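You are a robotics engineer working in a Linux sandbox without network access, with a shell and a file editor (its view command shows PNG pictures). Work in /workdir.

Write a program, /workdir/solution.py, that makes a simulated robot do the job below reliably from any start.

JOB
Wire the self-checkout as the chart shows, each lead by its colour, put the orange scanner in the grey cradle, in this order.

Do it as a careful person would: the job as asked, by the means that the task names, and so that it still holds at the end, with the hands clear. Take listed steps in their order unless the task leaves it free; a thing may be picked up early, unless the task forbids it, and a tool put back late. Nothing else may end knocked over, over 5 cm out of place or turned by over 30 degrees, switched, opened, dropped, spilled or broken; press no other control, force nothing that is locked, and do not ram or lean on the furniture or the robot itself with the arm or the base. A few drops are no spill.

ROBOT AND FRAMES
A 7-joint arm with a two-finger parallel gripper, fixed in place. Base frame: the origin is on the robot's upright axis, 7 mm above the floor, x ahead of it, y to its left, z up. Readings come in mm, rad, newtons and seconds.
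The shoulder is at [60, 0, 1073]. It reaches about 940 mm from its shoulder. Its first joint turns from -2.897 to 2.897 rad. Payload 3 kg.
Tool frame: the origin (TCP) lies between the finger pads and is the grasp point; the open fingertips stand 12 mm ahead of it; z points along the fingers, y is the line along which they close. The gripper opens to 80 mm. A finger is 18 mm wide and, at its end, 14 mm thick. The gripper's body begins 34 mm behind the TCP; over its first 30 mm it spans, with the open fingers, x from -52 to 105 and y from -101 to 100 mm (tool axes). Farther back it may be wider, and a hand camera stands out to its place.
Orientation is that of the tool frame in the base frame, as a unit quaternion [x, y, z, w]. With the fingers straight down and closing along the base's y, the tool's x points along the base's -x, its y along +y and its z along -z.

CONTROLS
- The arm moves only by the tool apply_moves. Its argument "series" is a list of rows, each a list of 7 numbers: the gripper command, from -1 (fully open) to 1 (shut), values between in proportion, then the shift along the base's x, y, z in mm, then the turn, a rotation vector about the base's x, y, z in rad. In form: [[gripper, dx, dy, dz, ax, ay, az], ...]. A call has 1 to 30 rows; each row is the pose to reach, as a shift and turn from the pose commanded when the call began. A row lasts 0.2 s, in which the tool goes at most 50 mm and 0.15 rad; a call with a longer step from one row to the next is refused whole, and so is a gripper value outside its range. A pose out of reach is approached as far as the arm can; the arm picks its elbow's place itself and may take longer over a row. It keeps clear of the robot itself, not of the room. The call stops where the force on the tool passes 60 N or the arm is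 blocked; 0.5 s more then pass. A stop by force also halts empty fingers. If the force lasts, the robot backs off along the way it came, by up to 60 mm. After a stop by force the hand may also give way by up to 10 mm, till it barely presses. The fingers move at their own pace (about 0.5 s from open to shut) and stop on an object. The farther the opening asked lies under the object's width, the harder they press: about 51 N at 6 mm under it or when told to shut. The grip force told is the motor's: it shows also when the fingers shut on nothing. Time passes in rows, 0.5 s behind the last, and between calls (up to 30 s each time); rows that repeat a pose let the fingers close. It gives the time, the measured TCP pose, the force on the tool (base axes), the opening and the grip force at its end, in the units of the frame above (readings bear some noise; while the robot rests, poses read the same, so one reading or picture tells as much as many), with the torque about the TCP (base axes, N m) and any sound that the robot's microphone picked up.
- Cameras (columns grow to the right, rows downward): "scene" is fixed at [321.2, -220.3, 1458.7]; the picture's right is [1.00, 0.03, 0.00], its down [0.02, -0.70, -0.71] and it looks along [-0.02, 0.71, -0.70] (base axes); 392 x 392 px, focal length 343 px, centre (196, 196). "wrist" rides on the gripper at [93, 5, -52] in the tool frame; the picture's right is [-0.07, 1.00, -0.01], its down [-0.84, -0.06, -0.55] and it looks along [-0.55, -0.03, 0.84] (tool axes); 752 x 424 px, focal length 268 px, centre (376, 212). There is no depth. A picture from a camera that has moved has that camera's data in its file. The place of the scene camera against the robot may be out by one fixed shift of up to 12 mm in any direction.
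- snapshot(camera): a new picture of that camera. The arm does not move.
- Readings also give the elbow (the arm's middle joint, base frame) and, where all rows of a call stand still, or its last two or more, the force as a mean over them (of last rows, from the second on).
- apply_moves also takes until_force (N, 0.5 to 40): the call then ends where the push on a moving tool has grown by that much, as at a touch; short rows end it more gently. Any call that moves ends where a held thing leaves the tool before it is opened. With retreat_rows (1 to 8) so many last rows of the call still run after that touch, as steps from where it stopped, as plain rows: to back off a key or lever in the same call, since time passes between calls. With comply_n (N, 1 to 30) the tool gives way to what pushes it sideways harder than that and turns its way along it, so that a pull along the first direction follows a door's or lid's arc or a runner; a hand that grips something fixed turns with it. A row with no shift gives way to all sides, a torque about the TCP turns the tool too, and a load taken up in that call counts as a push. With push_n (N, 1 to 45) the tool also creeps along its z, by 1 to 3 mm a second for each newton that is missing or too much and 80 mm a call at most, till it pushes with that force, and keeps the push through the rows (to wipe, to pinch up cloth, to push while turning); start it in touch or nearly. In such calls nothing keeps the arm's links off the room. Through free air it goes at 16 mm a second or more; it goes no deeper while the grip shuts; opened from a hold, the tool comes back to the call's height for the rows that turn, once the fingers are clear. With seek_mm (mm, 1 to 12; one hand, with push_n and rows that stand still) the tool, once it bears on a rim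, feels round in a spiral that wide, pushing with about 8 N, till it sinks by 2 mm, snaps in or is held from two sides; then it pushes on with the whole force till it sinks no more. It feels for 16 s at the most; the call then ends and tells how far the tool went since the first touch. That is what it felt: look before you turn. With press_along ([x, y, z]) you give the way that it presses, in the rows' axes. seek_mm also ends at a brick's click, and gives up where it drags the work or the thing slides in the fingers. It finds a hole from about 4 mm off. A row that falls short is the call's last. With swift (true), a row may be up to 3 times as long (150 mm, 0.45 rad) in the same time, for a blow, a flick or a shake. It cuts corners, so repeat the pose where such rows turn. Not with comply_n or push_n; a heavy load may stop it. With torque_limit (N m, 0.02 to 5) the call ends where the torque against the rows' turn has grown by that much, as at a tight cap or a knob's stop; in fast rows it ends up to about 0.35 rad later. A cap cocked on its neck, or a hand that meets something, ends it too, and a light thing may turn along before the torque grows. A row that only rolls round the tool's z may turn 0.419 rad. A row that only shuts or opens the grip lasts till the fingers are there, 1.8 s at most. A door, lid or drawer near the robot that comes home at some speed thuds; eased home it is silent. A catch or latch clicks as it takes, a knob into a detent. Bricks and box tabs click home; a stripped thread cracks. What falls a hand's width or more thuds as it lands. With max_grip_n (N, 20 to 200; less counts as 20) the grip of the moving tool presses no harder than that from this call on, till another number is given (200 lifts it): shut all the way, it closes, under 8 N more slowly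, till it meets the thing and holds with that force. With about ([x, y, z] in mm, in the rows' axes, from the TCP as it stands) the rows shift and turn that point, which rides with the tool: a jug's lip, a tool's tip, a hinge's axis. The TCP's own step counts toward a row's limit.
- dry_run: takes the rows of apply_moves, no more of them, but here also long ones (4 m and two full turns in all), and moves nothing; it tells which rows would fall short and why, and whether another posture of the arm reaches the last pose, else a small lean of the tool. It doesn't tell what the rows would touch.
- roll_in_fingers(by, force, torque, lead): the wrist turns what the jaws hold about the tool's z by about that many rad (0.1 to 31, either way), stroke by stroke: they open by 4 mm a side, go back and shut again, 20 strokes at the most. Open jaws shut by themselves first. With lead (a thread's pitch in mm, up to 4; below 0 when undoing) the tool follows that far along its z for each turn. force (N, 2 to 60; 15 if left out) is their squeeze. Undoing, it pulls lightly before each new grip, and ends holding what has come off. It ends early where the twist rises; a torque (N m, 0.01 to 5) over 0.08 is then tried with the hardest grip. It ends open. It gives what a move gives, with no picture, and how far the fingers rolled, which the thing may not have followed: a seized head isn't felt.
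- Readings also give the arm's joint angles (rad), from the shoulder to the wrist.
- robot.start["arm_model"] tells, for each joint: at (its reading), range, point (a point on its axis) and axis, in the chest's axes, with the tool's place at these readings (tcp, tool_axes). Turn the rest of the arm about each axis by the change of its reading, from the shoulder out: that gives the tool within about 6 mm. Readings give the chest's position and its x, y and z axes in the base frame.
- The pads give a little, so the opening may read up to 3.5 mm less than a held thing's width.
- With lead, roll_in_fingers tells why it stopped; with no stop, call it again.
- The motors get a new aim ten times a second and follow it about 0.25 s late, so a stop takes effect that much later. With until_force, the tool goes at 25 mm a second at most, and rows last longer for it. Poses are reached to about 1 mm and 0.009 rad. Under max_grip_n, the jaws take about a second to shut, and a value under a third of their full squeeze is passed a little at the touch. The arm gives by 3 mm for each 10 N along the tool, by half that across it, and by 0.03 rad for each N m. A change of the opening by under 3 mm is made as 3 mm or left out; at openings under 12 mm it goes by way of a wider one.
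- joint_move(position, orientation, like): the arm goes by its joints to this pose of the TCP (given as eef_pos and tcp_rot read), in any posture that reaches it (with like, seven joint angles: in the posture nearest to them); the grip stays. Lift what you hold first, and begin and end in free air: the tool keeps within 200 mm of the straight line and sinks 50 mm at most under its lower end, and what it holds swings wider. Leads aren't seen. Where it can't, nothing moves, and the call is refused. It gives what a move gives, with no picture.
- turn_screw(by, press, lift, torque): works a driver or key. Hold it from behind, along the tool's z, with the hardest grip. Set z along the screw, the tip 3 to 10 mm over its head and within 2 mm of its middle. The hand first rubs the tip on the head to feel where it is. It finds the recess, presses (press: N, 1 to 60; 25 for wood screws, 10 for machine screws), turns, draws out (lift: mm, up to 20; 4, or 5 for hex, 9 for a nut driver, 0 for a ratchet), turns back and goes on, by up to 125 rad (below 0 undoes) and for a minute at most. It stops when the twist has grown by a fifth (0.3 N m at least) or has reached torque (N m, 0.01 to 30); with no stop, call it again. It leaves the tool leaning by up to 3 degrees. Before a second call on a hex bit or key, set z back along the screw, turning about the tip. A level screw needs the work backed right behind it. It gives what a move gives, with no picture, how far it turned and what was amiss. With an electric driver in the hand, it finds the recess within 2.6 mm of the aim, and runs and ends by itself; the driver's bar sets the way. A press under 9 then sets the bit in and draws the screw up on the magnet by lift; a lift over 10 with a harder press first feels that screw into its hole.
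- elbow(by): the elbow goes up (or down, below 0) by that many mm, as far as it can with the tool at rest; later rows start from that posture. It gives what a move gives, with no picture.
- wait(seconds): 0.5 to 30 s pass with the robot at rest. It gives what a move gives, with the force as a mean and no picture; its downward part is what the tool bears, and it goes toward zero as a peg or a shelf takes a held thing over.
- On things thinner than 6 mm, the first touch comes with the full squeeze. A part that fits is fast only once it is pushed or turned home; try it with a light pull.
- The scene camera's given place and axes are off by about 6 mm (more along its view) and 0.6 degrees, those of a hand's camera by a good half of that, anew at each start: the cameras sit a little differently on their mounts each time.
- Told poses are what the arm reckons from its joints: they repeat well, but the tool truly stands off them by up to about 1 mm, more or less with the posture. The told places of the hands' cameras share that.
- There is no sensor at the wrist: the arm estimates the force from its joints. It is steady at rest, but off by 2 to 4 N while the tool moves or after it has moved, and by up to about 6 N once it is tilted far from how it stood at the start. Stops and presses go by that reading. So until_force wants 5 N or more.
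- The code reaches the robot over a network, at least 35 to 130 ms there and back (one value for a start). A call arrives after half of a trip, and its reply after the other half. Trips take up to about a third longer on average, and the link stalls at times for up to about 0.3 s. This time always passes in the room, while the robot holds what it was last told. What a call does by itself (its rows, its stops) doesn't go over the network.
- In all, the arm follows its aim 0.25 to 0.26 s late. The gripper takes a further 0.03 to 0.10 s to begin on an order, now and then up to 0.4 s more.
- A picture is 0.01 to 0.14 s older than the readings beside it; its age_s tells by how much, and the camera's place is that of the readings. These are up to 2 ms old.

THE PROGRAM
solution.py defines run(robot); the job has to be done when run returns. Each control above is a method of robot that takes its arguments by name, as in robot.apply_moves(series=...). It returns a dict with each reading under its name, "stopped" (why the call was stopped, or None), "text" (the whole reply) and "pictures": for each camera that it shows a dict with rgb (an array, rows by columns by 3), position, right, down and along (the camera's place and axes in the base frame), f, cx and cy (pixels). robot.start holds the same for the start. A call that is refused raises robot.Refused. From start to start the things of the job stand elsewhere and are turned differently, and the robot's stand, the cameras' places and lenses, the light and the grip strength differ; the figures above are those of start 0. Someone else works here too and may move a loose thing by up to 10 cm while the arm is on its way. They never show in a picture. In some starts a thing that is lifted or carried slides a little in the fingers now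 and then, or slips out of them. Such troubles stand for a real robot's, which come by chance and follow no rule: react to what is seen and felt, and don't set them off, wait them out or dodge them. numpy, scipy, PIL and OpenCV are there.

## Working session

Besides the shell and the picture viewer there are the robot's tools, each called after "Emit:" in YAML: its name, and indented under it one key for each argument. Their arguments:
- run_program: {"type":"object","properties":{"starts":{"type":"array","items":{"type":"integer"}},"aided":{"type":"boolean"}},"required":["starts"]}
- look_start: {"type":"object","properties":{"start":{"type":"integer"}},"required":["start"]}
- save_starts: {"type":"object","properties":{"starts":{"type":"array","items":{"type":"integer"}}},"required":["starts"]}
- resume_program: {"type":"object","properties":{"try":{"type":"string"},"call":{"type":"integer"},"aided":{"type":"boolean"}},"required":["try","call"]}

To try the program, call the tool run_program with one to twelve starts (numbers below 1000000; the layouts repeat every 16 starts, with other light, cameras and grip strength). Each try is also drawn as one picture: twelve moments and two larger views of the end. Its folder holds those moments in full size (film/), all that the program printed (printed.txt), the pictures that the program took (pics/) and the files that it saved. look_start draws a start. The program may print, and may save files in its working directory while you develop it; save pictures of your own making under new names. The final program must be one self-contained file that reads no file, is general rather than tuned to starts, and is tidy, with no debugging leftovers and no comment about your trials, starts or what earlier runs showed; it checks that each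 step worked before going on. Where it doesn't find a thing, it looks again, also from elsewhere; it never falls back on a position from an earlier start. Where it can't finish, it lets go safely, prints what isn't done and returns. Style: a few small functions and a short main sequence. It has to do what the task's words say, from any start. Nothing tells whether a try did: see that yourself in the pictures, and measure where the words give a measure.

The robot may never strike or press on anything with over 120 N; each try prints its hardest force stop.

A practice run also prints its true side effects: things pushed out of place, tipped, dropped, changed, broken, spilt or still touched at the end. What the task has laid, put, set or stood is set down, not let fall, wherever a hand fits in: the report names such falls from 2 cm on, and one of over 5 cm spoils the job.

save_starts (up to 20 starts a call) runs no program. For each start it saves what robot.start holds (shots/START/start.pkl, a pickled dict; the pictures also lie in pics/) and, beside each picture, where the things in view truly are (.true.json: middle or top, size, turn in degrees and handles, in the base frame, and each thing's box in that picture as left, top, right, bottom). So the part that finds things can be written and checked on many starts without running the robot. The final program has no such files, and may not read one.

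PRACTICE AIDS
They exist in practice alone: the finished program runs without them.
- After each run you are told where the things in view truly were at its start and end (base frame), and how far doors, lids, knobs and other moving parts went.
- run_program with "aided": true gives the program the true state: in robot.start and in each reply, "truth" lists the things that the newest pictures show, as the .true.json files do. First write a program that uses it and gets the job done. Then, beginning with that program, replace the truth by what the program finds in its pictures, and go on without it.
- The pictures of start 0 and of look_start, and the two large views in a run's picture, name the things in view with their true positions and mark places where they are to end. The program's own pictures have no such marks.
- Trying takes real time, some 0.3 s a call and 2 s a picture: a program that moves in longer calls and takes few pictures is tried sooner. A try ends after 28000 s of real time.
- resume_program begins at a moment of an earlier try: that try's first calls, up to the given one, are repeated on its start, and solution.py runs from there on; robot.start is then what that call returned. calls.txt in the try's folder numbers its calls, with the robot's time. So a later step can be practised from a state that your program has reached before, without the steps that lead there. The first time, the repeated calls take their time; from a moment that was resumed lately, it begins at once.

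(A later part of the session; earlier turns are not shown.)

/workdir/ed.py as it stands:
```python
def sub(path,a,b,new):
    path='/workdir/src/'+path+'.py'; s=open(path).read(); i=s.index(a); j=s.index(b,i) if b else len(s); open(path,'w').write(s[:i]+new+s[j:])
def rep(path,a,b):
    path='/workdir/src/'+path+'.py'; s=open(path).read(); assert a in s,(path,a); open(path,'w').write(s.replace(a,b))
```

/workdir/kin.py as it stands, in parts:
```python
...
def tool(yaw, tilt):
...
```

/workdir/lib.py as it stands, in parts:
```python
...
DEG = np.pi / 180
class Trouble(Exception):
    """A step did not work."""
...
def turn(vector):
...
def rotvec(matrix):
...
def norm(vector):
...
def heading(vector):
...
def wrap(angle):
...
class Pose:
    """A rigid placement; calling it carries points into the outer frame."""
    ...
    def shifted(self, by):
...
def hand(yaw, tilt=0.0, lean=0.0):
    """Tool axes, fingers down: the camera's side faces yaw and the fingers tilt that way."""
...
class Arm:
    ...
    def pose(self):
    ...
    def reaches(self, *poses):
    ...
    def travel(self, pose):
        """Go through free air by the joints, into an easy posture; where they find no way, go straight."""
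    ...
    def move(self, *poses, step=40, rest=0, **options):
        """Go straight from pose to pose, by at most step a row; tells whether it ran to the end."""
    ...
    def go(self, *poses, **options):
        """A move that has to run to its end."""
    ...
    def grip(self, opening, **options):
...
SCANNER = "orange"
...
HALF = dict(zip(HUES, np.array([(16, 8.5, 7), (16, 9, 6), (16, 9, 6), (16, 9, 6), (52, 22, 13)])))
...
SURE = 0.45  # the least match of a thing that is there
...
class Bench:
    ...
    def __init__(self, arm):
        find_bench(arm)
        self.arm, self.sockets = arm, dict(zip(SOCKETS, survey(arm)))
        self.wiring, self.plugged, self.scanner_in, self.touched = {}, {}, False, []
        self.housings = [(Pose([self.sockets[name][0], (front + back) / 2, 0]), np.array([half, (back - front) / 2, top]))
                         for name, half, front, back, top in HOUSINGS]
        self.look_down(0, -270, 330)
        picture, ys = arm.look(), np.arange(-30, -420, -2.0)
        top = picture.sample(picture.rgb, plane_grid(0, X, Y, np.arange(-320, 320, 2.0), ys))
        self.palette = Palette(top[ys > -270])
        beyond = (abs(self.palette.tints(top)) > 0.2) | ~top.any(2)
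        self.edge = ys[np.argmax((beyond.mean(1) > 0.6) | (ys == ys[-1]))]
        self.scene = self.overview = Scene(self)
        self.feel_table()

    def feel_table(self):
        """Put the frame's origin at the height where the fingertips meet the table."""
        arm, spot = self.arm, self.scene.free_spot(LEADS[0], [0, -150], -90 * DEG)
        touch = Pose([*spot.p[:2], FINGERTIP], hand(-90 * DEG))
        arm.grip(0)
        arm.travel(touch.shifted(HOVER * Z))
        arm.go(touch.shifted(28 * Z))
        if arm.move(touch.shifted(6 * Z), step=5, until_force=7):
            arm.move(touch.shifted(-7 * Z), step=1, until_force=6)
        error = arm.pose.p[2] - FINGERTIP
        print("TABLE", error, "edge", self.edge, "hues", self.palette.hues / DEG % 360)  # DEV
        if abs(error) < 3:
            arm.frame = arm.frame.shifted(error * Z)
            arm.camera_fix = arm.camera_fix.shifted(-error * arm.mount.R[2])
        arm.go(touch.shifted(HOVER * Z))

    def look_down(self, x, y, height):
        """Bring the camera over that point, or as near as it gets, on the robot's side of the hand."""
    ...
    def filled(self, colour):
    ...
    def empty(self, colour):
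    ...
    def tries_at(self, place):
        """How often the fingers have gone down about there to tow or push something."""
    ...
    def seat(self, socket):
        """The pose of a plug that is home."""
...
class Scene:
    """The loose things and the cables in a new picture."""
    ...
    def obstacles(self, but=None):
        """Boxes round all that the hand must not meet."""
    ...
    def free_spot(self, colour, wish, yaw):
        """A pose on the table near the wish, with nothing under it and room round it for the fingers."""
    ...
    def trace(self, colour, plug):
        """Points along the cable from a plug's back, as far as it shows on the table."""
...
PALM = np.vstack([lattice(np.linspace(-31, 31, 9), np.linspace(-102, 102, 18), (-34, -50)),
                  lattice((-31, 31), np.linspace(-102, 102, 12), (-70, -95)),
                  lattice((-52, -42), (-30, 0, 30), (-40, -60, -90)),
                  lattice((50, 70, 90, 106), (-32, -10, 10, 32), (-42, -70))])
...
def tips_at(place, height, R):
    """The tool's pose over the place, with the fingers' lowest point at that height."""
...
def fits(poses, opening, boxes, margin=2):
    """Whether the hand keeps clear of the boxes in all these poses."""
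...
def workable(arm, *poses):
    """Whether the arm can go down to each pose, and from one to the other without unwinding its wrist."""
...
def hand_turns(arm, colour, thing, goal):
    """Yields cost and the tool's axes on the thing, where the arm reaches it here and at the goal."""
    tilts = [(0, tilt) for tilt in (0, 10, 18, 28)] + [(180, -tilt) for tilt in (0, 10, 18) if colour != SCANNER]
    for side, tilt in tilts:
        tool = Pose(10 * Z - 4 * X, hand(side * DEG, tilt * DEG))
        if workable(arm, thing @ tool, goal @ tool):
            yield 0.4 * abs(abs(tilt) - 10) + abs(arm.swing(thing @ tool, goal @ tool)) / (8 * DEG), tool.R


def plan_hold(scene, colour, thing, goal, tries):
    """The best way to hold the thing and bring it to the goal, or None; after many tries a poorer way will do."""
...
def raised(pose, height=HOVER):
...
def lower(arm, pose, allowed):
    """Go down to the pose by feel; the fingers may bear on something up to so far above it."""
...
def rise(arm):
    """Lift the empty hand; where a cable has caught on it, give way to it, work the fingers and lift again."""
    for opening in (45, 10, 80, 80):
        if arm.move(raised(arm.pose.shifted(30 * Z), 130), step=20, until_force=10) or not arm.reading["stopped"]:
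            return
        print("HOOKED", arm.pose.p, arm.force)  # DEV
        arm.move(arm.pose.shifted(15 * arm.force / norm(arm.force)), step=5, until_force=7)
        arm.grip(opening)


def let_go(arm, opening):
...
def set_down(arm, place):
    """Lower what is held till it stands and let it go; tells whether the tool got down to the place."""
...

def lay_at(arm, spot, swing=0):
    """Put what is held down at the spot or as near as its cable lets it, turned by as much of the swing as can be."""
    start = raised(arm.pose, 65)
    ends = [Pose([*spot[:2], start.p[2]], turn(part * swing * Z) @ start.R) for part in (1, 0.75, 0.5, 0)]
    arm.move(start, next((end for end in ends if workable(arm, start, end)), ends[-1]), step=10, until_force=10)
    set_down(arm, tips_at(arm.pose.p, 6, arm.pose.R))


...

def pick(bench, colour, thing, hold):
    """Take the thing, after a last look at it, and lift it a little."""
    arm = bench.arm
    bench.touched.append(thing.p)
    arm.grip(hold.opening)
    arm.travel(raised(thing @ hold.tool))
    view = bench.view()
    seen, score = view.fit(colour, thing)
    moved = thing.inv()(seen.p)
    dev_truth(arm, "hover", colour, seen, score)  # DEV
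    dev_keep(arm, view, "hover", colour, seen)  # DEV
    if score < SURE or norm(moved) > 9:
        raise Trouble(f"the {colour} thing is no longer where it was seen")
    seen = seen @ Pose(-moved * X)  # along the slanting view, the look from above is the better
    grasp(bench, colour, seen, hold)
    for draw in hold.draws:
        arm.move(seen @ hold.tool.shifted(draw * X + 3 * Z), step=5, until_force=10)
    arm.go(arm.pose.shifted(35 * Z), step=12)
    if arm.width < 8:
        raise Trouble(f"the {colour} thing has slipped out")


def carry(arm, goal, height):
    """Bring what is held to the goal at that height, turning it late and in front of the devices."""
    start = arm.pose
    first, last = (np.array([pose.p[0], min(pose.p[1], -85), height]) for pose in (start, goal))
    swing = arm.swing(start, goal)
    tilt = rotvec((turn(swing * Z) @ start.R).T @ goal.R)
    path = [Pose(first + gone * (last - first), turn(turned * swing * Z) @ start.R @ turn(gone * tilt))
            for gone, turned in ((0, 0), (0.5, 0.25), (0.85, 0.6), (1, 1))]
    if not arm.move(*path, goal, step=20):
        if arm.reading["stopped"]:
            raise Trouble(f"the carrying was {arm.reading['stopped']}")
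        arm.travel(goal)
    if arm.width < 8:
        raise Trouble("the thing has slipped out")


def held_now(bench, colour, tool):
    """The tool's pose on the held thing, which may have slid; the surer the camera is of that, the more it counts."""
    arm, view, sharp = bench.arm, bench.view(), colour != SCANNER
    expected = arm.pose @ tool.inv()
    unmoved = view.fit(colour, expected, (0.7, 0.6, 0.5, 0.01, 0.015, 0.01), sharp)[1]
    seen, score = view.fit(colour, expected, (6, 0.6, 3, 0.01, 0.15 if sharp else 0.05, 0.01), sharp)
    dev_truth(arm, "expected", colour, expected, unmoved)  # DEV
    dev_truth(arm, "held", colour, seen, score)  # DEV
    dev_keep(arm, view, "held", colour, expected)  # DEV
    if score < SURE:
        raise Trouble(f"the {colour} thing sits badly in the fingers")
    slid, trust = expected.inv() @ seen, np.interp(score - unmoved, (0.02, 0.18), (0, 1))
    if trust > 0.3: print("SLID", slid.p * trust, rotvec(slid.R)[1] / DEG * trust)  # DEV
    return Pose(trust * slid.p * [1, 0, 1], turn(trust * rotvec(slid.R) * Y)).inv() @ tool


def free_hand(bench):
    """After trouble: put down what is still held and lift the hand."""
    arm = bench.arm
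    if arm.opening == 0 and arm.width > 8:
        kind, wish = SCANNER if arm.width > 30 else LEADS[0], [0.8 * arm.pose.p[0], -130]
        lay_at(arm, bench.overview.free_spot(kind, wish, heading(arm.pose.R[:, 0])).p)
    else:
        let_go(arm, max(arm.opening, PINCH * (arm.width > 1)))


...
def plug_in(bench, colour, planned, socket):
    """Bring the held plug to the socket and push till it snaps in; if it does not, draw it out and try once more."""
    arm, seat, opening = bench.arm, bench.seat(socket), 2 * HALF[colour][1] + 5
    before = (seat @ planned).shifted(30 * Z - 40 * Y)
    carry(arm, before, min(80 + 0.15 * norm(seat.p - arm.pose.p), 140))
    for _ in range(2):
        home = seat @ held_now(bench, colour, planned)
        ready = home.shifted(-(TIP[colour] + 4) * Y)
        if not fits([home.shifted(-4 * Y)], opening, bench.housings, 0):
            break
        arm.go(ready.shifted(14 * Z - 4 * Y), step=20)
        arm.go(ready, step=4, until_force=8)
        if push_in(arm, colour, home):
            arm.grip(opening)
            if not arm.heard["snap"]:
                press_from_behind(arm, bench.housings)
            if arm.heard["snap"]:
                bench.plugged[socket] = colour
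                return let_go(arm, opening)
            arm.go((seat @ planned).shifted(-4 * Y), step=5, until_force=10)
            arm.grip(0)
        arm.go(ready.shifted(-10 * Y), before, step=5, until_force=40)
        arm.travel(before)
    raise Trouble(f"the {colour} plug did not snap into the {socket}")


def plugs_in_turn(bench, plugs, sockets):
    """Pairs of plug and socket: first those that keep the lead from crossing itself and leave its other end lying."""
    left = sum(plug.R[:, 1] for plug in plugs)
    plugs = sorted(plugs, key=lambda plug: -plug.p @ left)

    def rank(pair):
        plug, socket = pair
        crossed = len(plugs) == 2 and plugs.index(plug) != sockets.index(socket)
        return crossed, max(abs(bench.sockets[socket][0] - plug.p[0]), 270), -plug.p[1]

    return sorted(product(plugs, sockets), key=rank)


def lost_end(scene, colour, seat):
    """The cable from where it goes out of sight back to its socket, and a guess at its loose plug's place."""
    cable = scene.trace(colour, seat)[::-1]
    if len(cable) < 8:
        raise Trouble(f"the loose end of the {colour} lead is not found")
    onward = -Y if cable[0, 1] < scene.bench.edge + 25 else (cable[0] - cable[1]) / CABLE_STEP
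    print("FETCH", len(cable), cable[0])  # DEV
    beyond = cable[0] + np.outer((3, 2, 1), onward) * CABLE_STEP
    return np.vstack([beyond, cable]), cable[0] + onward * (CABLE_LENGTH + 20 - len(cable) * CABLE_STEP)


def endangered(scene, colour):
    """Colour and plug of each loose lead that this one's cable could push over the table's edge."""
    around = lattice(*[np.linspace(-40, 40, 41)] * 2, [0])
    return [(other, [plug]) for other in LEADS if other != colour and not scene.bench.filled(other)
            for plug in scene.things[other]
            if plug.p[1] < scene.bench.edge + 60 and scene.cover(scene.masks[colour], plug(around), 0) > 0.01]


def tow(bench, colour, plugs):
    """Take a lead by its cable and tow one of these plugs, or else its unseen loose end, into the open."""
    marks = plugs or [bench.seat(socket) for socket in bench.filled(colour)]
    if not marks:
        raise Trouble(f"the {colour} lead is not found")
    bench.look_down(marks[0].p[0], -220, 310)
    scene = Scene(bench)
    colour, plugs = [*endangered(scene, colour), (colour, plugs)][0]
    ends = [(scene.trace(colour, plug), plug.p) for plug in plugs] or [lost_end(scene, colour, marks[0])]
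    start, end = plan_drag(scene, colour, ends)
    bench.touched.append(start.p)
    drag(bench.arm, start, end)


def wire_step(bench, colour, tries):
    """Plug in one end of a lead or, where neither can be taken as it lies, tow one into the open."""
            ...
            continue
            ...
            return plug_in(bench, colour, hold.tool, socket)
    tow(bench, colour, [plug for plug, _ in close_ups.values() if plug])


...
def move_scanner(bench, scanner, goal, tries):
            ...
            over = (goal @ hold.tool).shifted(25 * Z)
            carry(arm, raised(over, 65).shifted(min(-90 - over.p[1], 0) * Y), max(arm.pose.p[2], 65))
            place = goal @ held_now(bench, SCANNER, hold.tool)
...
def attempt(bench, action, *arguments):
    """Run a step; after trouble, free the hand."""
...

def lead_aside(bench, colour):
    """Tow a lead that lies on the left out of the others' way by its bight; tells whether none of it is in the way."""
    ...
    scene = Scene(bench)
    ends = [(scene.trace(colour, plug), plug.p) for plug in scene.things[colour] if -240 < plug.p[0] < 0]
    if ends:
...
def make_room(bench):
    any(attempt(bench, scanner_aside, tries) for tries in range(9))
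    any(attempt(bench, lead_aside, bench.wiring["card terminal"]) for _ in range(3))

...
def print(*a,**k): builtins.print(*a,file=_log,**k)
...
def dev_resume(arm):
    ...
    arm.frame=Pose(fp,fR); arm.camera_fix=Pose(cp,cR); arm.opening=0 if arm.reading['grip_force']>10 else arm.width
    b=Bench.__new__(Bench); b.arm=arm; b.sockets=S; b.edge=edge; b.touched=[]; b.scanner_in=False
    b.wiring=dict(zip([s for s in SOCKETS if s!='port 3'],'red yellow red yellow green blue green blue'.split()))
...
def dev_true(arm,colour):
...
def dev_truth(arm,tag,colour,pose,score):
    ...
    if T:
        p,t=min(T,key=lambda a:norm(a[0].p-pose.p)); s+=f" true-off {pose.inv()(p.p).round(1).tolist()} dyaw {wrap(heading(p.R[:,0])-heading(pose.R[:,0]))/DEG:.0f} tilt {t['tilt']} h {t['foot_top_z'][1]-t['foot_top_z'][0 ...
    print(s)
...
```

```bash
cd /workdir && cat > t17.py <<'E'
import re,glob,collections,sys
n=0
for r in sorted(glob.glob('runs/0'+sys.argv[1]+'_*')):
    L=open(r+'/log.txt').read().split('\n'); e=h=''
    for i,l in enumerate(L):
        if l.startswith('HOLD'): H=l[-14:]
        if '~expected' in l: e=re.sub(r'.*(score.*\]).*',r'\1',l); seek=False
        if '~held' in l: h=re.sub(r'.*held (\w+).*(pitch.*\]).*',r'\1 \2',l)
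        if 'seek_mm' in l: seek=True
        if l.startswith('PUSH'):
            n+=1
            if l.endswith('0') or seek: print(r[-3:],H,e,'|',h,l,'seek'*seek,*[x for x in L[i:i+18] if x.startswith('ROCK')])
print(n)
E
python3 t17.py '3[01]' | sed 's/true-off//g; s/score //g; s/  */ /g'
```

```text
105 ide -1 tilt 10 0.62 [0.3, 1.1, 0.7] | blue pitch -19.5 0.76 [1.5, 1.0, 3.1] PUSH [ 0.05 -7.83 -6.43] 0 seek ROCK [ 0.76 -13.6 1.7 ] 1
t74 ide -1 tilt 18 0.74 [-0.6, 0.4, -0.5] | red pitch -0.5 0.74 [-1.9, 0.1, -0.3] PUSH [-0.47 0.3 0.7 ] 1 seek
t74 ide -1 tilt 10 0.69 [0.6, -0.1, -0.0] | green pitch 2.6 0.71 [0.8, -0.2, -2.5] PUSH [-0.83 -4.29 1.65] 0 seek ROCK [ 0.06 -18.04 -2.3 ] 1
t77 ide -1 tilt 18 0.83 [4.1, -0.2, 1.4] | red pitch 0.3 0.83 [-2.3, 0.1, 1.3] PUSH [-0.35 -1.83 1.71] 1 seek
t77 side 1 tilt 10 0.80 [0.5, -0.1, 2.3] | green pitch -6.4 0.88 [-0.3, 0.1, 0.8] PUSH [-0.72 -1.45 0.99] 0 ROCK [ -0.33 -21.15 -0.97] 1
102 ide -1 tilt 10 0.71 [2.0, 0.5, -0.8] | blue pitch 1.7 0.71 [2.1, -0.0, -1.4] PUSH [ 0.02 -4.19 0.25] 0 ROCK [ 0.21 -17.7 0.7 ] 1
102 side 1 tilt 10 0.71 [-0.2, 0.1, 0.9] | green pitch -2.2 0.75 [-1.5, 0.6, -1.2] PUSH [ 0.04 -4.14 1.53] 0 ROCK [ -0.11 -16.4 -6.83] 1
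t76 ide -1 tilt 10 0.73 [-0.6, 0.6, 2.2] | green pitch -4.4 0.82 [-0.8, 0.5, -1.3] PUSH [ 0.61 -5.39 1.54] 0 ROCK [ -0.13 -15.98 -5.02] 1
t82 ide -1 tilt 10 0.84 [-1.2, 1.1, -0.0] | blue pitch -2.5 0.87 [0.8, 1.4, -1.5] PUSH [ 0.21 -2.62 1.61] 0 ROCK [ -0.36 -18.36 -0.06] 1
t82 side 1 tilt 28 0.83 [0.5, 0.7, 1.8] | green pitch -6.2 0.88 [1.0, 0.9, 1.6] PUSH [-0.39 -4.97 2.34] 0 seek ROCK [ 0.67 -24.92 2.17] 1
t83 ide -1 tilt 10 0.55 [-4.6, 0.4, 5.4] | red pitch -21.4 0.91 [-0.5, 1.0, 3.2] PUSH [ 0.17 -8.03 0.5 ] 0 seek
t83 ide -1 tilt 10 0.54 [-4.4, 0.3, 5.0] | red pitch -20.7 0.94 [-0.7, 1.1, 2.8] PUSH [ 0.86 -7.48 1.18] 0 seek
t83 side 1 tilt 10 0.86 [-0.2, 0.4, 1.7] | red pitch -1.1 0.87 [-0.9, 0.3, -0.6] PUSH [ 0.31 -5.23 0.21] 0 ROCK [-0.12 -4.64 1.9 ] 0
t83 side 1 tilt 10 0.37 [18.4, 7.1, -52.8] | red pitch 8.1 0.62 [23.1, 8.4, -57.9] PUSH [ 0.07 -3.62 -0.37] 0 ROCK [-0.01 -4.98 2.4 ] 0
t83 ide -1 tilt 10 0.81 [-0.5, 0.0, -1.4] | green pitch 0.9 0.83 [1.4, -0.1, -3.2] PUSH [ 0.55 -4.08 4.39] 0 seek ROCK [ 0.98 -18.96 17.24] 1
t84 side 1 tilt 28 0.92 [1.1, -0.0, 0.3] | red pitch 2.3 0.92 [0.7, -0.0, 0.8] PUSH [-0.92 -4.84 1.2 ] 0 ROCK [ -1.14 -20.69 -0.03] 1
t87 ide -1 tilt 18 0.70 [2.4, -0.2, 2.1] | red pitch 1.2 0.71 [-2.2, -0.4, -0.4] PUSH [ 0.45 -6.25 -2.94] 0 seek
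t87 ide -1 tilt 18 0.91 [1.5, -1.1, 2.7] | red pitch 0.6 0.91 [-0.8, -1.3, 0.3] PUSH [ 0.09 -5.76 -3.04] 0 seek ROCK [ -2.29 -32.22 -2.5 ] 0
t87 ide -1 tilt 18 0.90 [0.1, -1.5, 1.2] | red pitch 3.0 0.89 [-0.2, -1.4, 0.2] PUSH [ 0.75 1.8 -0.74] 1 seek
132
```

```bash
cd /workdir && ./seg 30_81 238 246 150 | grep -E "scene|NEXT|HOLD"; ./seg 30_105 221 229 150 | grep -E "scene|NEXT|HOLD";  ./seg 31_76 120 150 150 | grep -E "scene|NEXT|HOLD"
```

```text
scene b(17,-241,-169/94) b(-1,-187,-171/92) g(-318,-256,-1/90) g(-348,-220,-24/88)
scene b(16,-241,-170/96) b(-3,-186,-171/94)
NEXT blue [  16.78 -241.24    7.  ] -169 port 5 t 399.8
HOLD blue 0 -3 1.2 29.0 0 [] side -1 tilt 10
scene b(-6,-223,174/95) b(-3,-165,-175/90) g(-364,-191,-18/78) g(-372,-162,-39/77)
scene b(-6,-222,173/97) b(-3,-165,-173/94)
NEXT blue [  -5.83 -222.8     7.  ] 174 port 5 t 379.6
HOLD blue 0 -3 1.2 29.0 0 [] side -1 tilt 10
scene b(163,-98,148/87) b(157,-17,165/82) y(-145,-168,22/89) y(-160,-136,1/88) r(191,-256,-176/95) r(135,-215,-170/93) g(-283,-204,25/86) g(-354,-168,
scene y(-146,-169,20/96) y(-160,-136,1/95) g(-283,-204,24/99) g(-354,-169,-24/89)
NEXT yellow [-159.76 -135.69    6.  ] 1 reader t 222.5
scene b(155,-20,-112/71) y(-160,-136,-1/93) y(-145,-169,21/93) g(-283,-205,25/96) g(-354,-169,-25/88)
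NEXT yellow [-145.16 -168.15    6.  ] 22 port 2 t 224.6
scene b(163,-98,149/87) b(157,-17,164/76) y(-159,-136,0/87) y(-145,-168,20/85) r(135,-215,-171/94) g(-354,-168,-25/93) g(-283,-204,25/93)
scene b(163,-98,148/87) b(157,-18,163/81) y(-15,-217,-1/87) y(-97,-166,60/86) r(191,-256,-176/96) r(135,-215,-170/93) g(-354,-168,-23/83) g(-268,-215,
scene b(162,-98,147/85) b(156,-18,167/72) y(-13,-217,-1/96) y(-97,-167,61/87) g(-267,-215,16/87)
NEXT yellow [ -96.95 -165.82    6.  ] 60 reader t 261.2
HOLD yellow 3 -8 1.2 30.0 0 [] side 1 tilt 18
```

```bash
cd /workdir && cat > e3.py <<'E'
from ed import *
rep('g_act','raised(arm.pose.shifted(30 * Z), 130)','raised(arm.pose.shifted(30 * Z), 170)')
rep('g_act','''    arm.grip(0)
    if not 1 < arm.width < 7:''','''    arm.grip(0)
    if not 1 < arm.width < 7:''')
sub('g_act','def lay_at','def pick','''def bring_over(arm, spot):
    """Bring what is held over the spot or as near as its cable lets it, turned as far its way as the wrist can."""
    start, swing = raised(arm.pose, 55), heading(spot.R[:, 0])
    ends = [Pose([*spot.p[:2], start.p[2]], turn(part * swing * Z) @ start.R) for part in (1, 0.75, 0.5, 0)]
    arm.move(start, next((end for end in ends if workable(arm, start, end)), ends[-1]), step=10, until_force=10)


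def lay_at(arm, spot):
    bring_over(arm, spot)
    set_down(arm, tips_at(arm.pose.p, 6, arm.pose.R))


def roll_flat(bench, colour, plug):
    """Take a plug that lies on its side by its upper half, stretch the twist out of its cable and tip it over."""
    arm, way = bench.arm, (-1) ** len(bench.touched)
    arm.grip(arm.width + 4, max_grip_n=200)
    arm.go(tips_at(arm.pose.p, 9, hand(heading(arm.pose.R[:, 0]))), step=4)
    arm.grip(0)
    wish, yaw = plug.p[:2] * [1, 0] + [0, -190], heading(plug.R[:, 0])
    for x in (bench.sockets[socket][0] for socket in bench.filled(colour)):
        wish[0], yaw = x - 485 * np.sign(x), heading(-x * X)
    bring_over(arm, Pose(bench.overview.free_spot(colour, wish, yaw).p, turn(wrap(yaw - heading(plug.R[:, 0])) * Z)))
    leaning = tips_at(arm.pose.p, 2, hand(heading(arm.pose.R[:, 0]), lean=way * 27 * DEG))
    arm.move(leaning.shifted(15 * Z), leaning, step=4, until_force=7)
    print("ROLL", way, arm.pose.p - leaning.p)  # DEV
    arm.grip(arm.width + 5)
    arm.move(arm.pose.shifted(-40 * leaning.R[:, 2] * [1, 1, 0]), step=2, until_force=7)
    let_go(arm, arm.opening)


def grasp(bench, colour, thing, hold):
    """From above the thing, go down and shut the fingers on it, gently at first."""
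    arm = bench.arm
    lower(arm, thing @ hold.tool.shifted(hold.entry * X), 1.5)
    if hold.entry:
        arm.go(thing @ hold.tool, step=3, until_force=8)
    shut = arm.grip(0, max_grip_n=20)
    _, flat, on_its_side = abs(arm.width + 0.9 - 2 * HALF[colour]) < 1.2
    if shut and flat and arm.grip(arm.width + 4, max_grip_n=200) and arm.grip(0):
        return
    print("WIDTH", arm.width * 10)  # DEV
    if on_its_side:
        roll_flat(bench, colour, thing)
    arm.grip(hold.opening, max_grip_n=200)
    raise Trouble(f"the fingers did not shut squarely on the {colour} thing")


''')
sub('g_act','def carry','        if arm.reading["stopped"]','''def carry(arm, goal, climb):
    """Bring what is held to the goal, low at first, climbing so far and turning it late, in front of the devices."""
    start = arm.pose
    first, last = (np.array([pose.p[0], min(pose.p[1], -85), start.p[2]]) for pose in (start, goal))
    swing = arm.swing(start, goal)
    tilt = rotvec((turn(swing * Z) @ start.R).T @ goal.R)
    path = [Pose(first + gone * (last - first) + turned * climb * Z, turn(turned * swing * Z) @ start.R @ turn(gone * tilt))
            for gone, turned in ((0, 0), (0.5, 0.25), (0.85, 0.6), (1, 1))]
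    if not arm.move(*path, goal, step=20, until_force=35):
''')
rep('g_act','carry(arm, before, min(80 + 0.15 * norm(seat.p - arm.pose.p), 140))','carry(arm, before, 45)')
rep('g_act',', max(arm.pose.p[2], 65))',', 10)')
rep('g_act','''lay_at(arm, bench.overview.free_spot(kind, wish, heading(arm.pose.R[:, 0])).p)''','''lay_at(arm, Pose(bench.overview.free_spot(kind, wish, heading(arm.pose.R[:, 0])).p))''')
rep('g_act','''    for _ in range(2):
        home = seat''','''    for _ in range(2):
        home = seat''')
rep('g_act','''    if score < SURE:
        raise Trouble(f"the {colour} thing sits badly''','''    if score < SURE or arm.width < 8:
        raise Trouble(f"the {colour} thing has slipped out or sits badly''')
rep('g_act','''        arm.travel(goal)
    if arm.width < 8:
        raise Trouble("the thing has slipped out")
''','''        arm.travel(goal)
''')
sub('g_act','def plugs_in_turn','def lost_end','''def plugs_in_turn(bench, plugs, sockets):
    """Pairs of plug and socket: first the untried plugs, the pairs that keep the lead uncrossed and the device's end."""
    left = sum(plug.R[:, 1] for plug in plugs)
    plugs = sorted(plugs, key=lambda plug: -plug.p @ left)
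    return sorted(product(plugs, sockets), key=lambda pair: (
        bench.tries_at(pair[0].p), plugs.index(pair[0]) != sockets.index(pair[1]), pair[1].startswith("port")))


''')
sub('g_act','def endangered','def tow','''def shift_plug(scene, colour, plug, tries):
    """Lay a plug where the hand can take it to a socket, if it can be held at all as it lies; tells whether it was."""
    bench = scene.bench
    for swing in np.array([0, 45, -45]) * DEG:
        spot = bench.overview.free_spot(colour, [plug.p[0], -170], heading(plug.R[:, 0]) + swing)
        if (any(hand_turns(bench.arm, colour, spot, bench.seat(bench.empty(colour)[0])))
                and (hold := plan_hold(scene, colour, plug, spot, tries))):
            print("SHIFT", spot.p, swing / DEG)  # DEV
            pick(bench, colour, plug, hold)
            lay_at(bench.arm, Pose(spot.p, turn(swing * Z)))
            return True
    return False


''')
rep('g_act','''    colour, plugs = [*endangered(scene, colour), (colour, plugs)][0]
    ends = [(scene.trace(colour, plug), plug.p) for plug in plugs] or [lost_end(scene, colour, marks[0])]
''','''    ends = [(scene.trace(colour, plug), plug.p) for plug in plugs] or [lost_end(scene, colour, marks[0])]
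''')
rep('g_act','''    tow(bench, colour, [plug for plug, _ in close_ups.values() if plug])
''','''    if not any(shift_plug(scene, colour, plug, tries) for plug, scene in close_ups.values() if plug):
        tow(bench, colour, [plug for plug, _ in close_ups.values() if plug])
''')
rep('f_plan','''    tilts = [(0, tilt) for tilt in (0, 10, 18, 28)] + [(180, -tilt) for tilt in (0, 10, 18) if colour != SCANNER]
    for side, tilt in tilts:
''','''    for side, tilt in product([0] if colour == SCANNER else [0, 180], (0, 10, 18, 28, -20)):
''')
rep('f_plan','''hand(side * DEG, tilt * DEG))
        if workable(arm, thing @ tool, goal @ tool):
            yield 0.4 * abs(abs(tilt) - 10)''','''turn(-tilt * DEG * Y) @ hand(side * DEG))
        if workable(arm, thing @ tool, goal @ tool):
            yield 0.4 * abs(tilt - 10)''')
rep('g_act','def lead_aside(bench, colour):','def lead_aside(bench, colour, beyond):')
rep('g_act','if -240 < plug.p[0] < 0]','if beyond < plug.p[0] < 50]')
rep('g_act','bench.wiring["card terminal"]) for _ in range(3))','bench.wiring["card terminal"], x) for x in (-330, -290, -250))')
E
python3 e3.py; ./mk; sed -i 's/FETCH|HOOKED/FETCH|SHIFT|HOOKED/' sm;  sed -i 's/(WIDTH|/(WIDTH|SHIFT|/; s/else if($1=="Trying")/else if($1=="SHIFT") printf "sh "; &/' st; ./sm runs/028_start95 | grep -oE "#[0-9]+ red[^|]*\| H[^|]*\| WIDTH 11" | head -3;  ./sm runs/023_start33 | grep -oE "#[0-9]+ green[^|]*\| H[^|]*\| WIDTH 11" | head -3
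echo "dict(run='031_start76',steps=['blue']*5,**{'in':'0123'})" > resume.txt
```

```text
#410 red [-358 -58] 62 printer | H 3 -8 1 30 0 B18 | WIDTH 11
#437 red [400 -186] 4 printer | H 3 -8 1 30 0 B18 | WIDTH 11
#454 red [401 -175] 6 printer | H 3 -8 1 30 0 B18 | WIDTH 11
#135 green [-186 -247] -75 terminal | H 0 -3 1 30 0 B10 | WIDTH 11
#176 green [-448 -199] -160 terminal | H 21 -3 5 30 0 B10 | WIDTH 11
#209 green [-302 -176] 179 terminal | H 31 -3 5 30 12 B10 | WIDTH 11
```

Emit:
resume_program:
  try: "031_start76"
  call: 267
  aided: true

```text
start 76: the program ran to its end; ended at 668 s after 112 calls; force stops 0; side effects: none; picture: runs/032_start76/film.png
truly, at the start (base frame, mm): red lead middle [554.0, 191.0, 740.0]; red plug middle [433.0, 230.0, 743.0], turned 50.0 degrees; red plug middle [420.0, 298.0, 743.0], turned 56.0 degrees; yellow lead middle [245.0, 682.0, 740.0]; yellow plug middle [275.0, 526.0, 743.0], turned -142.0 degrees; yellow plug middle [365.0, 586.0, 743.0], turned -172.0 degrees; green lead middle [97.0, 558.0, 740.0]; green plug middle [195.0, 426.0, 743.0], turned -143.0 degrees; green plug middle [231.0, 510.0, 743.0], turned -149.0 degrees; blue lead middle [629.0, 271.0, 740.0]; blue plug middle [521.0, 366.0, 744.0], turned 15.0 degrees; blue plug middle [571.0, 428.0, 744.0], turned 32.0 degrees; orange scanner middle [335.0, 384.0, 750.0], turned 85.0 degrees; grey cradle top [370.0, 732.0, 783.0], turned -43.0 degrees
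truly, at the end (base frame, mm): red lead middle [213.0, 580.0, 751.0]; red plug middle [208.0, 772.0, 767.0], turned -42.0 degrees; red plug middle [400.0, 590.0, 767.0], turned -44.0 degrees; yellow lead middle [263.0, 550.0, 748.0]; yellow plug middle [314.0, 673.0, 767.0], turned -43.0 degrees; yellow plug middle [430.0, 563.0, 767.0], turned -45.0 degrees; green lead middle [29.0, 634.0, 740.0]; green plug middle [189.0, 534.0, 743.0], turned -114.0 degrees; green plug middle [144.0, 675.0, 743.0], turned -133.0 degrees; blue lead middle [470.0, 245.0, 749.0]; blue plug middle [400.0, 376.0, 746.0], turned -78.0 degrees; blue plug middle [452.0, 400.0, 746.0], turned -113.0 degrees; orange scanner middle [673.0, 41.0, 750.0], turned 47.0 degrees; grey cradle top [370.0, 732.0, 783.0], turned -43.0 degrees
RESULT 4 False
```

```bash
cd /workdir && ./sm runs/032*; ./seg 32_76 6 24 140; grep hover runs/032*/log.txt | cut -c1-130; python3 tv.py 4 2.6 32_76
```

```text
032_start76 #4 blue [203 -90] 129 router | H 0 -3 1 29 0 B10 | WIDTH 135 | !#20 fingers did not shut squarely on blue thing | #26 blue [205 -141] 144 router | H 0 -3 1 29 0 B10 | WIDTH 135 | !#42 fingers did not shut squarely on blue thing | #48 blue [145 -186] 136 router | H 0 -3 1 29 0 B10 | WIDTH 135 | !#64 fingers did not shut squarely on blue thing | #70 blue [187 -127] 124 router | H 0 -3 1 29 0 B10 | WIDTH 135 | !#86 fingers did not shut squarely on blue thing | #92 blue [122 -228] 164 port 5 | H 0 -3 1 29 0 B10 | WIDTH 135 | !#108 fingers did not shut squarely on blue thing | RESULT 4 False 668
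#6 joint p=[202.5 -91.9 100.1] F=[-1.7 1.5 0.0] r=[24.2 8.2 37.8] w=29.2/0.1 0
~hover blue at [199.7 -88.2 7.0] pitch 0.0 score 0.82 true-off [-0.8 1.9 1.5] dyaw -121 tilt 90 h 17
#8 p=[203.1 -92.2 41.2] F=[1.3 0.2 0.7] r=[-0.1 -0.1 -2.2] w=29.2/0.2 2
#9 p=[202.8 -91.5 14.6] F=[-1.2 0.2 1.7] r=[-0.0 -0.1 0.0] w=29.2/0.1 {uf7} 9
#10 p=[203.2 -92.2 14.6] F=[-1.2 0.7 0.8] r=[-0.0 -0.1 0.0] w=13.5/18.6 {'max_grip_n': 20} 1
WIDTH 135.0
#11 p=[203.2 -92.2 14.6] F=[-1.3 0.7 0.7] r=[-0.0 -0.1 0.0] w=17.6/0.0 {'max_grip_n': 200} 1
#12 p=[204.2 -92.0 21.2] F=[-0.7 0.0 -0.3] r=[-8.2 -5.8 -0.0] w=17.6/0.0 2
#13 p=[204.2 -92.1 21.1] F=[-0.6 -0.3 -0.3] r=[-0.1 0.1 -0.1] w=13.2/36.0 1
#14 p=[195.1 -214.5 54.9] F=[-0.4 2.9 0.5] r=[-0.1 0.1 -0.1] w=13.2/36.3 {uf10} 17
#15 p=[195.3 -214.4 21.9] F=[0.4 -1.0 1.1] r=[-15.7 21.8 -0.1] w=13.2/35.8 {uf7} 11 stopped in row 11:  
ROLL -1 [0.21 0.07 9.21]
#16 p=[195.3 -214.3 22.2] F=[0.1 -0.2 0.8] r=[0.1 0.2 -0.2] w=18.1/0.1 1
#17 p=[211.0 -203.8 22.1] F=[-0.8 -1.7 -0.4] r=[0.1 0.2 -0.2] w=18.1/0.5 {uf7} 10
#18 p=[210.8 -203.7 22.1] F=[-0.7 -1.6 -0.8] r=[-0.0 0.0 0.0] w=18.1/0.2 1
#19 p=[211.1 -203.7 169.7] F=[0.9 -0.1 -2.5] r=[-0.0 0.0 0.0] w=18.1/0.0 {uf10} 8
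#20 p=[211.1 -203.7 169.7] F=[1.0 -0.2 -2.5] r=[-0.0 0.0 0.0] w=29.2/0.1 {'max_grip_n': 200} 1
Trying again: the fingers did not shut squarely on the blue thing
#21 p=[211.1 -203.7 169.7] F=[1.0 -0.0 -2.4] r=[-0.0 0.0 0.0] w=29.2/0.0 1
#22 p=[211.4 -203.8 200.2] F=[-0.2 0.4 -2.8] r=[-0.0 -0.1 0.0] w=29.2/0.1 {uf10} 2
#23 joint p=[-2.4 -149.9 255.9] F=[2.4 -0.5 1.1] r=[-5.8 -30.6 -32.0] w=29.2/0.0 0
scene b(205,-141,144/86) b(182,-193,160/78) g(-195,-203,20/91) g(-327,-132,-1/56)
  ~hover blue at [199.7, -88.2, 7.0] pitch 0.0 score 0.82 true-off [-0.8, 1.9, 1.5] dyaw -121 tilt 90 h 17
  ~hover blue at [200.8, -139.7, 7.0] pitch 0.0 score 0.82 true-off [-2.4, 0.6, 1.5] dyaw -53 tilt 90 h 17
  ~hover blue at [140.8, -183.8, 7.0] pitch 0.0 score 0.82 true-off [0.2, 0.4, 1.5] dyaw -133 tilt 90 h 17
  ~hover blue at [184.2, -125.6, 7.0] pitch 0.0 score 0.82 true-off [0.2, 0.6, 1.5] dyaw -140 tilt 90 h 17
  ~hover blue at [118.6, -228.9, 7.0] pitch 0.0 score 0.82 true-off [-0.6, 0.9, 1.5] dyaw -97 tilt 90 h 17
6
```

View /workdir/v/a.png

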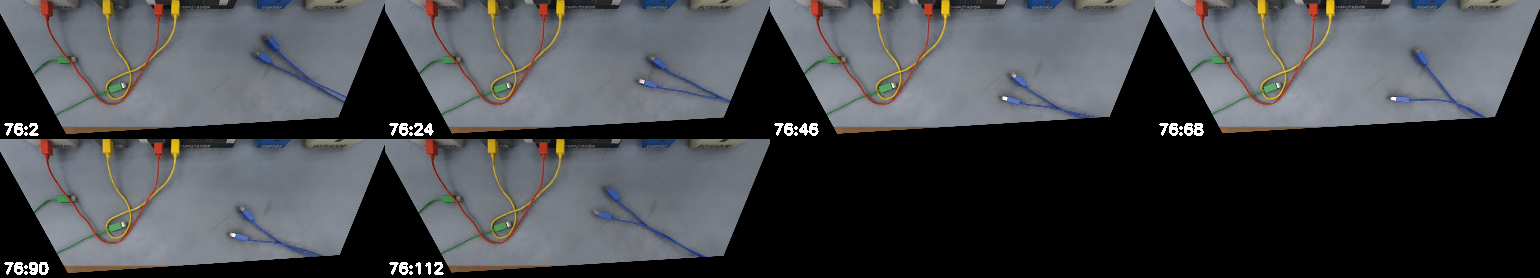

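```bash
cd /workdir && cat > x5.py <<'E'
def state(tag):
    bench.look_down(arm.pose.p[0],-200,250); Scene(bench); print('STATE',tag,[(p.p.round().tolist(),t['tilt'],round(t['foot_top_z'][1]-t['foot_top_z'][0])) for p,t in dev_true(arm,COL)])
def roll_flat(bench, colour, plug):
    arm=bench.arm; L=LEANS.pop(0)
    arm.grip(arm.width + 4, max_grip_n=200)
    arm.go(tips_at(arm.pose.p, 9, hand(heading(arm.pose.R[:, 0]))), step=4)
    arm.grip(0)
    R=hand(heading(arm.pose.R[:, 0]), lean=L*DEG); z=4-(PALM@R.T)[:,2].min()
    up=Pose([arm.pose.p[0],-200,z+5],arm.pose.R)
    arm.move(up,Pose([*up.p[:2],z],R),step=10,until_force=10); print('ROLL',L,arm.pose.p)
    arm.grip(50); arm.move(arm.pose.shifted(-40*R[:,2]),step=10); arm.move(raised(up,150)); state(L)
for k in range(3):
    if bench.empty(COL): attempt(bench,step,COL,0)
E
echo "dict(run='028_start95',code='globals().update(bench=b,arm=arm,COL=\"red\",LEANS=[50,-50,70]);exec(open(\"/workdir/x5.py\").read(),globals())',**{'in':'1235678'})" > resume.txt; ./seg 28_95 430 437 100
```

```text
#430 p=[398.9 -140.5 140.8] F=[-0.7 0.5 0.0] w=31.7/0.1 1
#431 joint p=[383.3 -190.0 100.1] F=[0.1 0.2 -0.9] w=31.7/0.0 0
~hover red at [400.2 -189.2 6.0] pitch 0.0 score 0.60 true-off [-9.0 3.4 3.1] dyaw 86 tilt 90 h 18
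Trying again: the red thing is no longer where it was seen
#433 p=[383.2 -190.0 99.6] F=[1.0 0.4 -0.8] w=31.7/0.1 1
#434 joint p=[-3.7 -146.8 260.8] F=[-1.1 0.1 0.1] w=31.7/0.0 0
scene r(400,-186,4/59) o(122,-213,-35/75)
#436 joint p=[397.5 -137.5 140.4] F=[-1.5 0.2 0.5] w=31.7/0.1 0
scene r(392,-188,12/64)
NEXT red [ 399.58 -186.46    6.  ] 4 printer t 652.7
HOLD red 3 -8 1.2 30.0 0 [] side -1 tilt 18
```

Emit:
resume_program:
  try: "028_start95"
  call: 430
  aided: true

```text
start 95: the program ran to its end; ended at 724 s after 49 calls; force stops 0; side effects: none; picture: runs/033_start95/film.png
truly, at the start (base frame, mm): red lead middle [441.0, 289.0, 752.0]; red plug middle [284.0, 354.0, 756.0], turned 53.0 degrees; red plug middle [349.0, 381.0, 756.0], turned 75.0 degrees; yellow lead middle [206.0, 643.0, 752.0]; yellow plug middle [243.0, 465.0, 756.0], turned -171.0 degrees; yellow plug middle [308.0, 579.0, 756.0], turned -175.0 degrees; green lead middle [68.0, 601.0, 752.0]; green plug middle [89.0, 494.0, 756.0], turned -81.0 degrees; green plug middle [182.0, 480.0, 756.0], turned -157.0 degrees; blue lead middle [619.0, 289.0, 752.0]; blue plug middle [462.0, 386.0, 757.0], turned 60.0 degrees; blue plug middle [566.0, 376.0, 757.0], turned 86.0 degrees; orange scanner middle [408.0, 536.0, 763.0], turned 45.0 degrees; grey cradle top [326.0, 726.0, 796.0], turned -41.0 degrees
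truly, at the end (base frame, mm): red lead middle [418.0, 349.0, 775.0]; red plug middle [569.0, 167.0, 759.0], turned 8.0 degrees; red plug middle [364.0, 585.0, 780.0], turned -37.0 degrees; yellow lead middle [249.0, 509.0, 761.0]; yellow plug middle [274.0, 663.0, 779.0], turned -37.0 degrees; yellow plug middle [394.0, 560.0, 779.0], turned -41.0 degrees; green lead middle [417.0, 352.0, 776.0]; green plug middle [576.0, 403.0, 779.0], turned -41.0 degrees; green plug middle [455.0, 506.0, 779.0], turned -38.0 degrees; blue lead middle [493.0, 295.0, 768.0]; blue plug middle [486.0, 482.0, 780.0], turned -40.0 degrees; blue plug middle [686.0, 309.0, 779.0], turned -41.0 degrees; orange scanner middle [388.0, 305.0, 763.0], turned -166.0 degrees; grey cradle top [326.0, 726.0, 796.0], turned -41.0 degrees
RESULT 7 False
```

```bash
cd /workdir && ./sm runs/033*; grep -E "STATE|hover" runs/033*/log.txt | cut -c1-150; echo "dict(run='031_start76',code='globals().update(bench=b,arm=arm,COL=\"blue\",LEANS=[50,-50,70]);exec(open(\"/workdir/x5.py\").read(),globals())',**{'in':'0123'})" > resume.txt
```

```text
033_start95 #4 red [402 -190] 6 printer | H 3 -8 1 30 0 B18 | !#7 red thing is no longer where it was seen | #13 red [401 -187] 4 printer | H 3 -8 1 30 0 B18 | WIDTH 116 | !#29 fingers did not shut squarely on red thing | #36 red [400 -206] 2 printer | DRAG red 2 slack 474 [354 -208] [-50 0] tilt 0 | RESULT 7 False 724
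  ~hover red at [400.8, -185.0, 6.0] pitch 0.0 score 0.62 true-off [-10.4, -1.5, 3.1] dyaw 92 tilt 90 h 18
  ~hover red at [399.8, -187.6, 6.0] pitch 0.0 score 0.60 true-off [-9.0, 1.2, 3.1] dyaw 89 tilt 90 h 18
STATE 50 [([389.0, -208.0, 10.0], 94, 21), ([-80.0, -16.0, 30.0], 90, 12)]
```

Emit:
resume_program:
  try: "031_start76"
  call: 267
  aided: true

```text
start 76: the program ran to its end; ended at 593 s after 77 calls; force stops 0; side effects: none; picture: runs/034_start76/film.png
truly, at the start (base frame, mm): red lead middle [554.0, 191.0, 740.0]; red plug middle [433.0, 230.0, 743.0], turned 50.0 degrees; red plug middle [420.0, 298.0, 743.0], turned 56.0 degrees; yellow lead middle [245.0, 682.0, 740.0]; yellow plug middle [275.0, 526.0, 743.0], turned -142.0 degrees; yellow plug middle [365.0, 586.0, 743.0], turned -172.0 degrees; green lead middle [97.0, 558.0, 740.0]; green plug middle [195.0, 426.0, 743.0], turned -143.0 degrees; green plug middle [231.0, 510.0, 743.0], turned -149.0 degrees; blue lead middle [629.0, 271.0, 740.0]; blue plug middle [521.0, 366.0, 744.0], turned 15.0 degrees; blue plug middle [571.0, 428.0, 744.0], turned 32.0 degrees; orange scanner middle [335.0, 384.0, 750.0], turned 85.0 degrees; grey cradle top [370.0, 732.0, 783.0], turned -43.0 degrees
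truly, at the end (base frame, mm): red lead middle [213.0, 580.0, 751.0]; red plug middle [208.0, 772.0, 767.0], turned -42.0 degrees; red plug middle [400.0, 590.0, 767.0], turned -44.0 degrees; yellow lead middle [263.0, 550.0, 748.0]; yellow plug middle [314.0, 673.0, 767.0], turned -43.0 degrees; yellow plug middle [430.0, 563.0, 767.0], turned -45.0 degrees; green lead middle [29.0, 634.0, 740.0]; green plug middle [189.0, 534.0, 743.0], turned -114.0 degrees; green plug middle [144.0, 675.0, 743.0], turned -133.0 degrees; blue lead middle [522.0, 292.0, 752.0]; blue plug middle [712.0, 300.0, 767.0], turned 137.0 degrees; blue plug middle [519.0, 482.0, 767.0], turned 137.0 degrees; orange scanner middle [673.0, 41.0, 750.0], turned 47.0 degrees; grey cradle top [370.0, 732.0, 783.0], turned -43.0 degrees
RESULT 6 False
```

```bash
cd /workdir && ./sm runs/034*; grep -E "STATE|hover" runs/034*/log.txt | cut -c1-150
```

```text
034_start76 #4 blue [203 -90] 129 router | H 0 -3 1 29 0 B10 | WIDTH 135 | !#20 fingers did not shut squarely on blue thing | #26 blue [193 -161] 162 router | H 4 -3 1 23 0 B10 | ok | #53 blue [173 -195] 162 port 5 | H 0 -3 1 29 0 B10 | ok | RESULT 6 False 593
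  ~hover blue at [199.2, -88.7, 7.0] pitch 0.0 score 0.82 true-off [-0.6, 1.2, 1.5] dyaw -123 tilt 90 h 17
STATE 50 [([189.0, -159.0, 6.0], 90, 14), ([173.0, -195.0, 6.0], 90, 14)]
  ~hover blue at [192.7, -160.4, 7.0] pitch 0.0 score 0.98 true-off [3.8, -0.1, -0.5] dyaw -180 tilt 90 h 14
  ~hover blue at [171.9, -194.5, 7.0] pitch 0.0 score 0.98 true-off [3.0, -0.3, -0.5] dyaw -179 tilt 90 h 14
```

```bash
cd /workdir && cat > e3.py <<'E'
from ed import *
sub('g_act','def bring_over','def grasp','''def bring_over(arm, place, swing=0):
    """Bring what is held over the place or as near as its cable lets it, turned by as much of the swing as can be."""
    start = raised(arm.pose, 62)
    ends = [Pose([*place[:2], start.p[2]], turn(part * swing * Z) @ start.R) for part in (1, 0.75, 0.5, 0)]
    arm.move(start, next((end for end in ends if workable(arm, start, end)), ends[-1]), step=10, until_force=10)


def lay_at(arm, place, swing=0):
    bring_over(arm, place, swing)
    set_down(arm, tips_at(arm.pose.p, 6, arm.pose.R))


def roll_flat(bench, colour, plug):
    """Take a plug that lies on its side by its upper half, stretch the twist out of its cable and tip it over."""
    arm, yaw = bench.arm, heading(plug.R[:, 0])
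    arm.grip(arm.width + 4, max_grip_n=200)
    arm.go(tips_at(arm.pose.p, 9, hand(heading(arm.pose.R[:, 0]))), step=4)
    arm.grip(0)
    wish, swing = plug.p[0], 0
    for x in (bench.sockets[socket][0] for socket in bench.filled(colour)):
        wish, swing = x - 485 * np.sign(x), wrap(heading(-x * X) - yaw)
    bring_over(arm, bench.overview.free_spot(colour, [wish, -200], yaw + swing).p, swing)
    upright, bench.lean = arm.pose, -bench.lean
    R = hand(heading(upright.R[:, 0]), lean=bench.lean)
    leaning = Pose([*upright.p[:2], 6 - (PALM @ R.T)[:, 2].min()], R)
    if fits([leaning], 50, bench.overview.obstacles(plug)) and arm.reaches(leaning):
        arm.move(leaning, step=10, until_force=10)
        print("ROLL", bench.lean / DEG, arm.pose.p)  # DEV
        arm.grip(50)
        arm.move(arm.pose.shifted(-40 * R[:, 2]), raised(upright, 130), step=10, until_force=10)
    else:
        lay_at(arm, upright.p)


''')
rep('g_act','if score < SURE or norm(moved) > 9:','if score < SURE or norm(moved / [13, 8, 1]) > 1:')
rep('e_bench','''        self.housings = [''','''        self.lean = 50 * DEG  # tips a plug over, to either side in turn
        self.housings = [''')
rep('dev_log','b.scanner_in=False','b.scanner_in=False; b.lean=50*DEG')
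E
python3 e3.py; ./mk; echo "dict(run='028_start95',steps=['red']*4,**{'in':'1235678'})" > resume.txt
```

```text
(no output)
```

Emit:
resume_program:
  try: "028_start95"
  call: 430
  aided: true

```text
start 95: the program ran to its end; ended at 782 s after 84 calls; force stops 0; side effects: none; picture: runs/035_start95/film.png
truly, at the start (base frame, mm): red lead middle [441.0, 289.0, 752.0]; red plug middle [284.0, 354.0, 756.0], turned 53.0 degrees; red plug middle [349.0, 381.0, 756.0], turned 75.0 degrees; yellow lead middle [206.0, 643.0, 752.0]; yellow plug middle [243.0, 465.0, 756.0], turned -171.0 degrees; yellow plug middle [308.0, 579.0, 756.0], turned -175.0 degrees; green lead middle [68.0, 601.0, 752.0]; green plug middle [89.0, 494.0, 756.0], turned -81.0 degrees; green plug middle [182.0, 480.0, 756.0], turned -157.0 degrees; blue lead middle [619.0, 289.0, 752.0]; blue plug middle [462.0, 386.0, 757.0], turned 60.0 degrees; blue plug middle [566.0, 376.0, 757.0], turned 86.0 degrees; orange scanner middle [408.0, 536.0, 763.0], turned 45.0 degrees; grey cradle top [326.0, 726.0, 796.0], turned -41.0 degrees
truly, at the end (base frame, mm): red lead middle [458.0, 358.0, 771.0]; red plug middle [608.0, 141.0, 760.0], turned -36.0 degrees; red plug middle [365.0, 585.0, 780.0], turned -37.0 degrees; yellow lead middle [249.0, 509.0, 761.0]; yellow plug middle [274.0, 663.0, 779.0], turned -37.0 degrees; yellow plug middle [394.0, 560.0, 779.0], turned -41.0 degrees; green lead middle [418.0, 353.0, 776.0]; green plug middle [576.0, 403.0, 779.0], turned -41.0 degrees; green plug middle [455.0, 506.0, 779.0], turned -38.0 degrees; blue lead middle [493.0, 295.0, 768.0]; blue plug middle [486.0, 482.0, 780.0], turned -40.0 degrees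; blue plug middle [686.0, 309.0, 779.0], turned -41.0 degrees; orange scanner middle [388.0, 305.0, 763.0], turned -166.0 degrees; grey cradle top [326.0, 726.0, 796.0], turned -41.0 degrees
RESULT 7 False
```

```bash
cd /workdir && ./sm runs/035*; grep -E "STATE|hover" runs/035*/log.txt | cut -c1-150; ./seg 23_33 128 133 60; ./sm runs/023_start33 | cut -c1-420
```

```text
035_start95 #5 red [402 -189] 5 printer | H 3 -8 1 30 0 B18 | WIDTH 116 | !#19 fingers did not shut squarely on red thing | #25 red [416 -123] 13 printer | H 3 -8 1 30 0 B18 | WIDTH 116 | !#39 fingers did not shut squarely on red thing | #46 red [407 -192] 3 printer | H 3 -8 1 30 0 B18 | WIDTH 116 | !#60 fingers did not shut squarely on red thing | #66 red [416 -122] 14 printer | H 3 -8 1 30 0 B18 | WIDTH 116 | !#80 fingers did not shut squarely on red thing | RESULT 7 False 782
  ~hover red at [400.8, -189.0, 6.0] pitch 0.0 score 0.60 true-off [-9.5, 3.3, 3.1] dyaw 86 tilt 90 h 18
  ~hover red at [415.8, -124.0, 6.0] pitch 0.0 score 0.62 true-off [-11.5, 2.2, 3.1] dyaw 88 tilt 93 h 21
  ~hover red at [406.1, -194.6, 6.0] pitch 0.0 score 0.62 true-off [-11.4, 1.8, 4.1] dyaw 90 tilt 95 h 22
  ~hover red at [413.8, -120.7, 6.0] pitch 0.0 score 0.61 true-off [-9.6, 1.1, 3.1] dyaw 90 tilt 93 h 21
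#128 p=[40.1 -25.5 38.4] F=[2.7 -2.0 -0.4] w=17.0/42.0 {uf9}
#129 p=[39.0 -24.5 39.4] F=[3.4 0.6 -1.9] w=17.0/42.0 {'push
#130 p=[39.7 -19.6 38.9] F=[2.7 -17.8 1.4] w=17.0/41.2 {uf32
#131 p=[39.7 -19.0 38.9] F=[2.6 -1.3 -1.6] w=17.0/42.0 1
PUSH [ 0.68  0.14 -0.5 ] 1
#132 p=[39.7 -19.0 38.9] F=[2.4 -0.6 -1.6] w=23.0/0.1 1
#133 p=[39.5 -18.7 99.8] F=[1.3 -1.1 -1.1] w=23.0/0.1 4
023_start33 SHOVE 31 [-47 -22 0] [-58 -82 0] yaw 90 tilt 15 | H 0 -10 12 60 0 A10 | SETDOWN [0 0 0] | #67 blue [5 -186] -169 router | H 0 -3 1 29 0 B10 | ok | #90 blue [17 -240] -169 port 5 | H 0 -3 1 29 0 B10 | ok | #111 green [-160 -274] -30 terminal | #113 green [-160 -274] -30 port 4 | H 0 -3 1 30 0 A10 | ok | #135 green [-186 -247] -75 terminal | H 0 -3 1 30 0 B10 | WIDTH 115 | SETDOWN [0 0 -2] | !#150 fingers d
```

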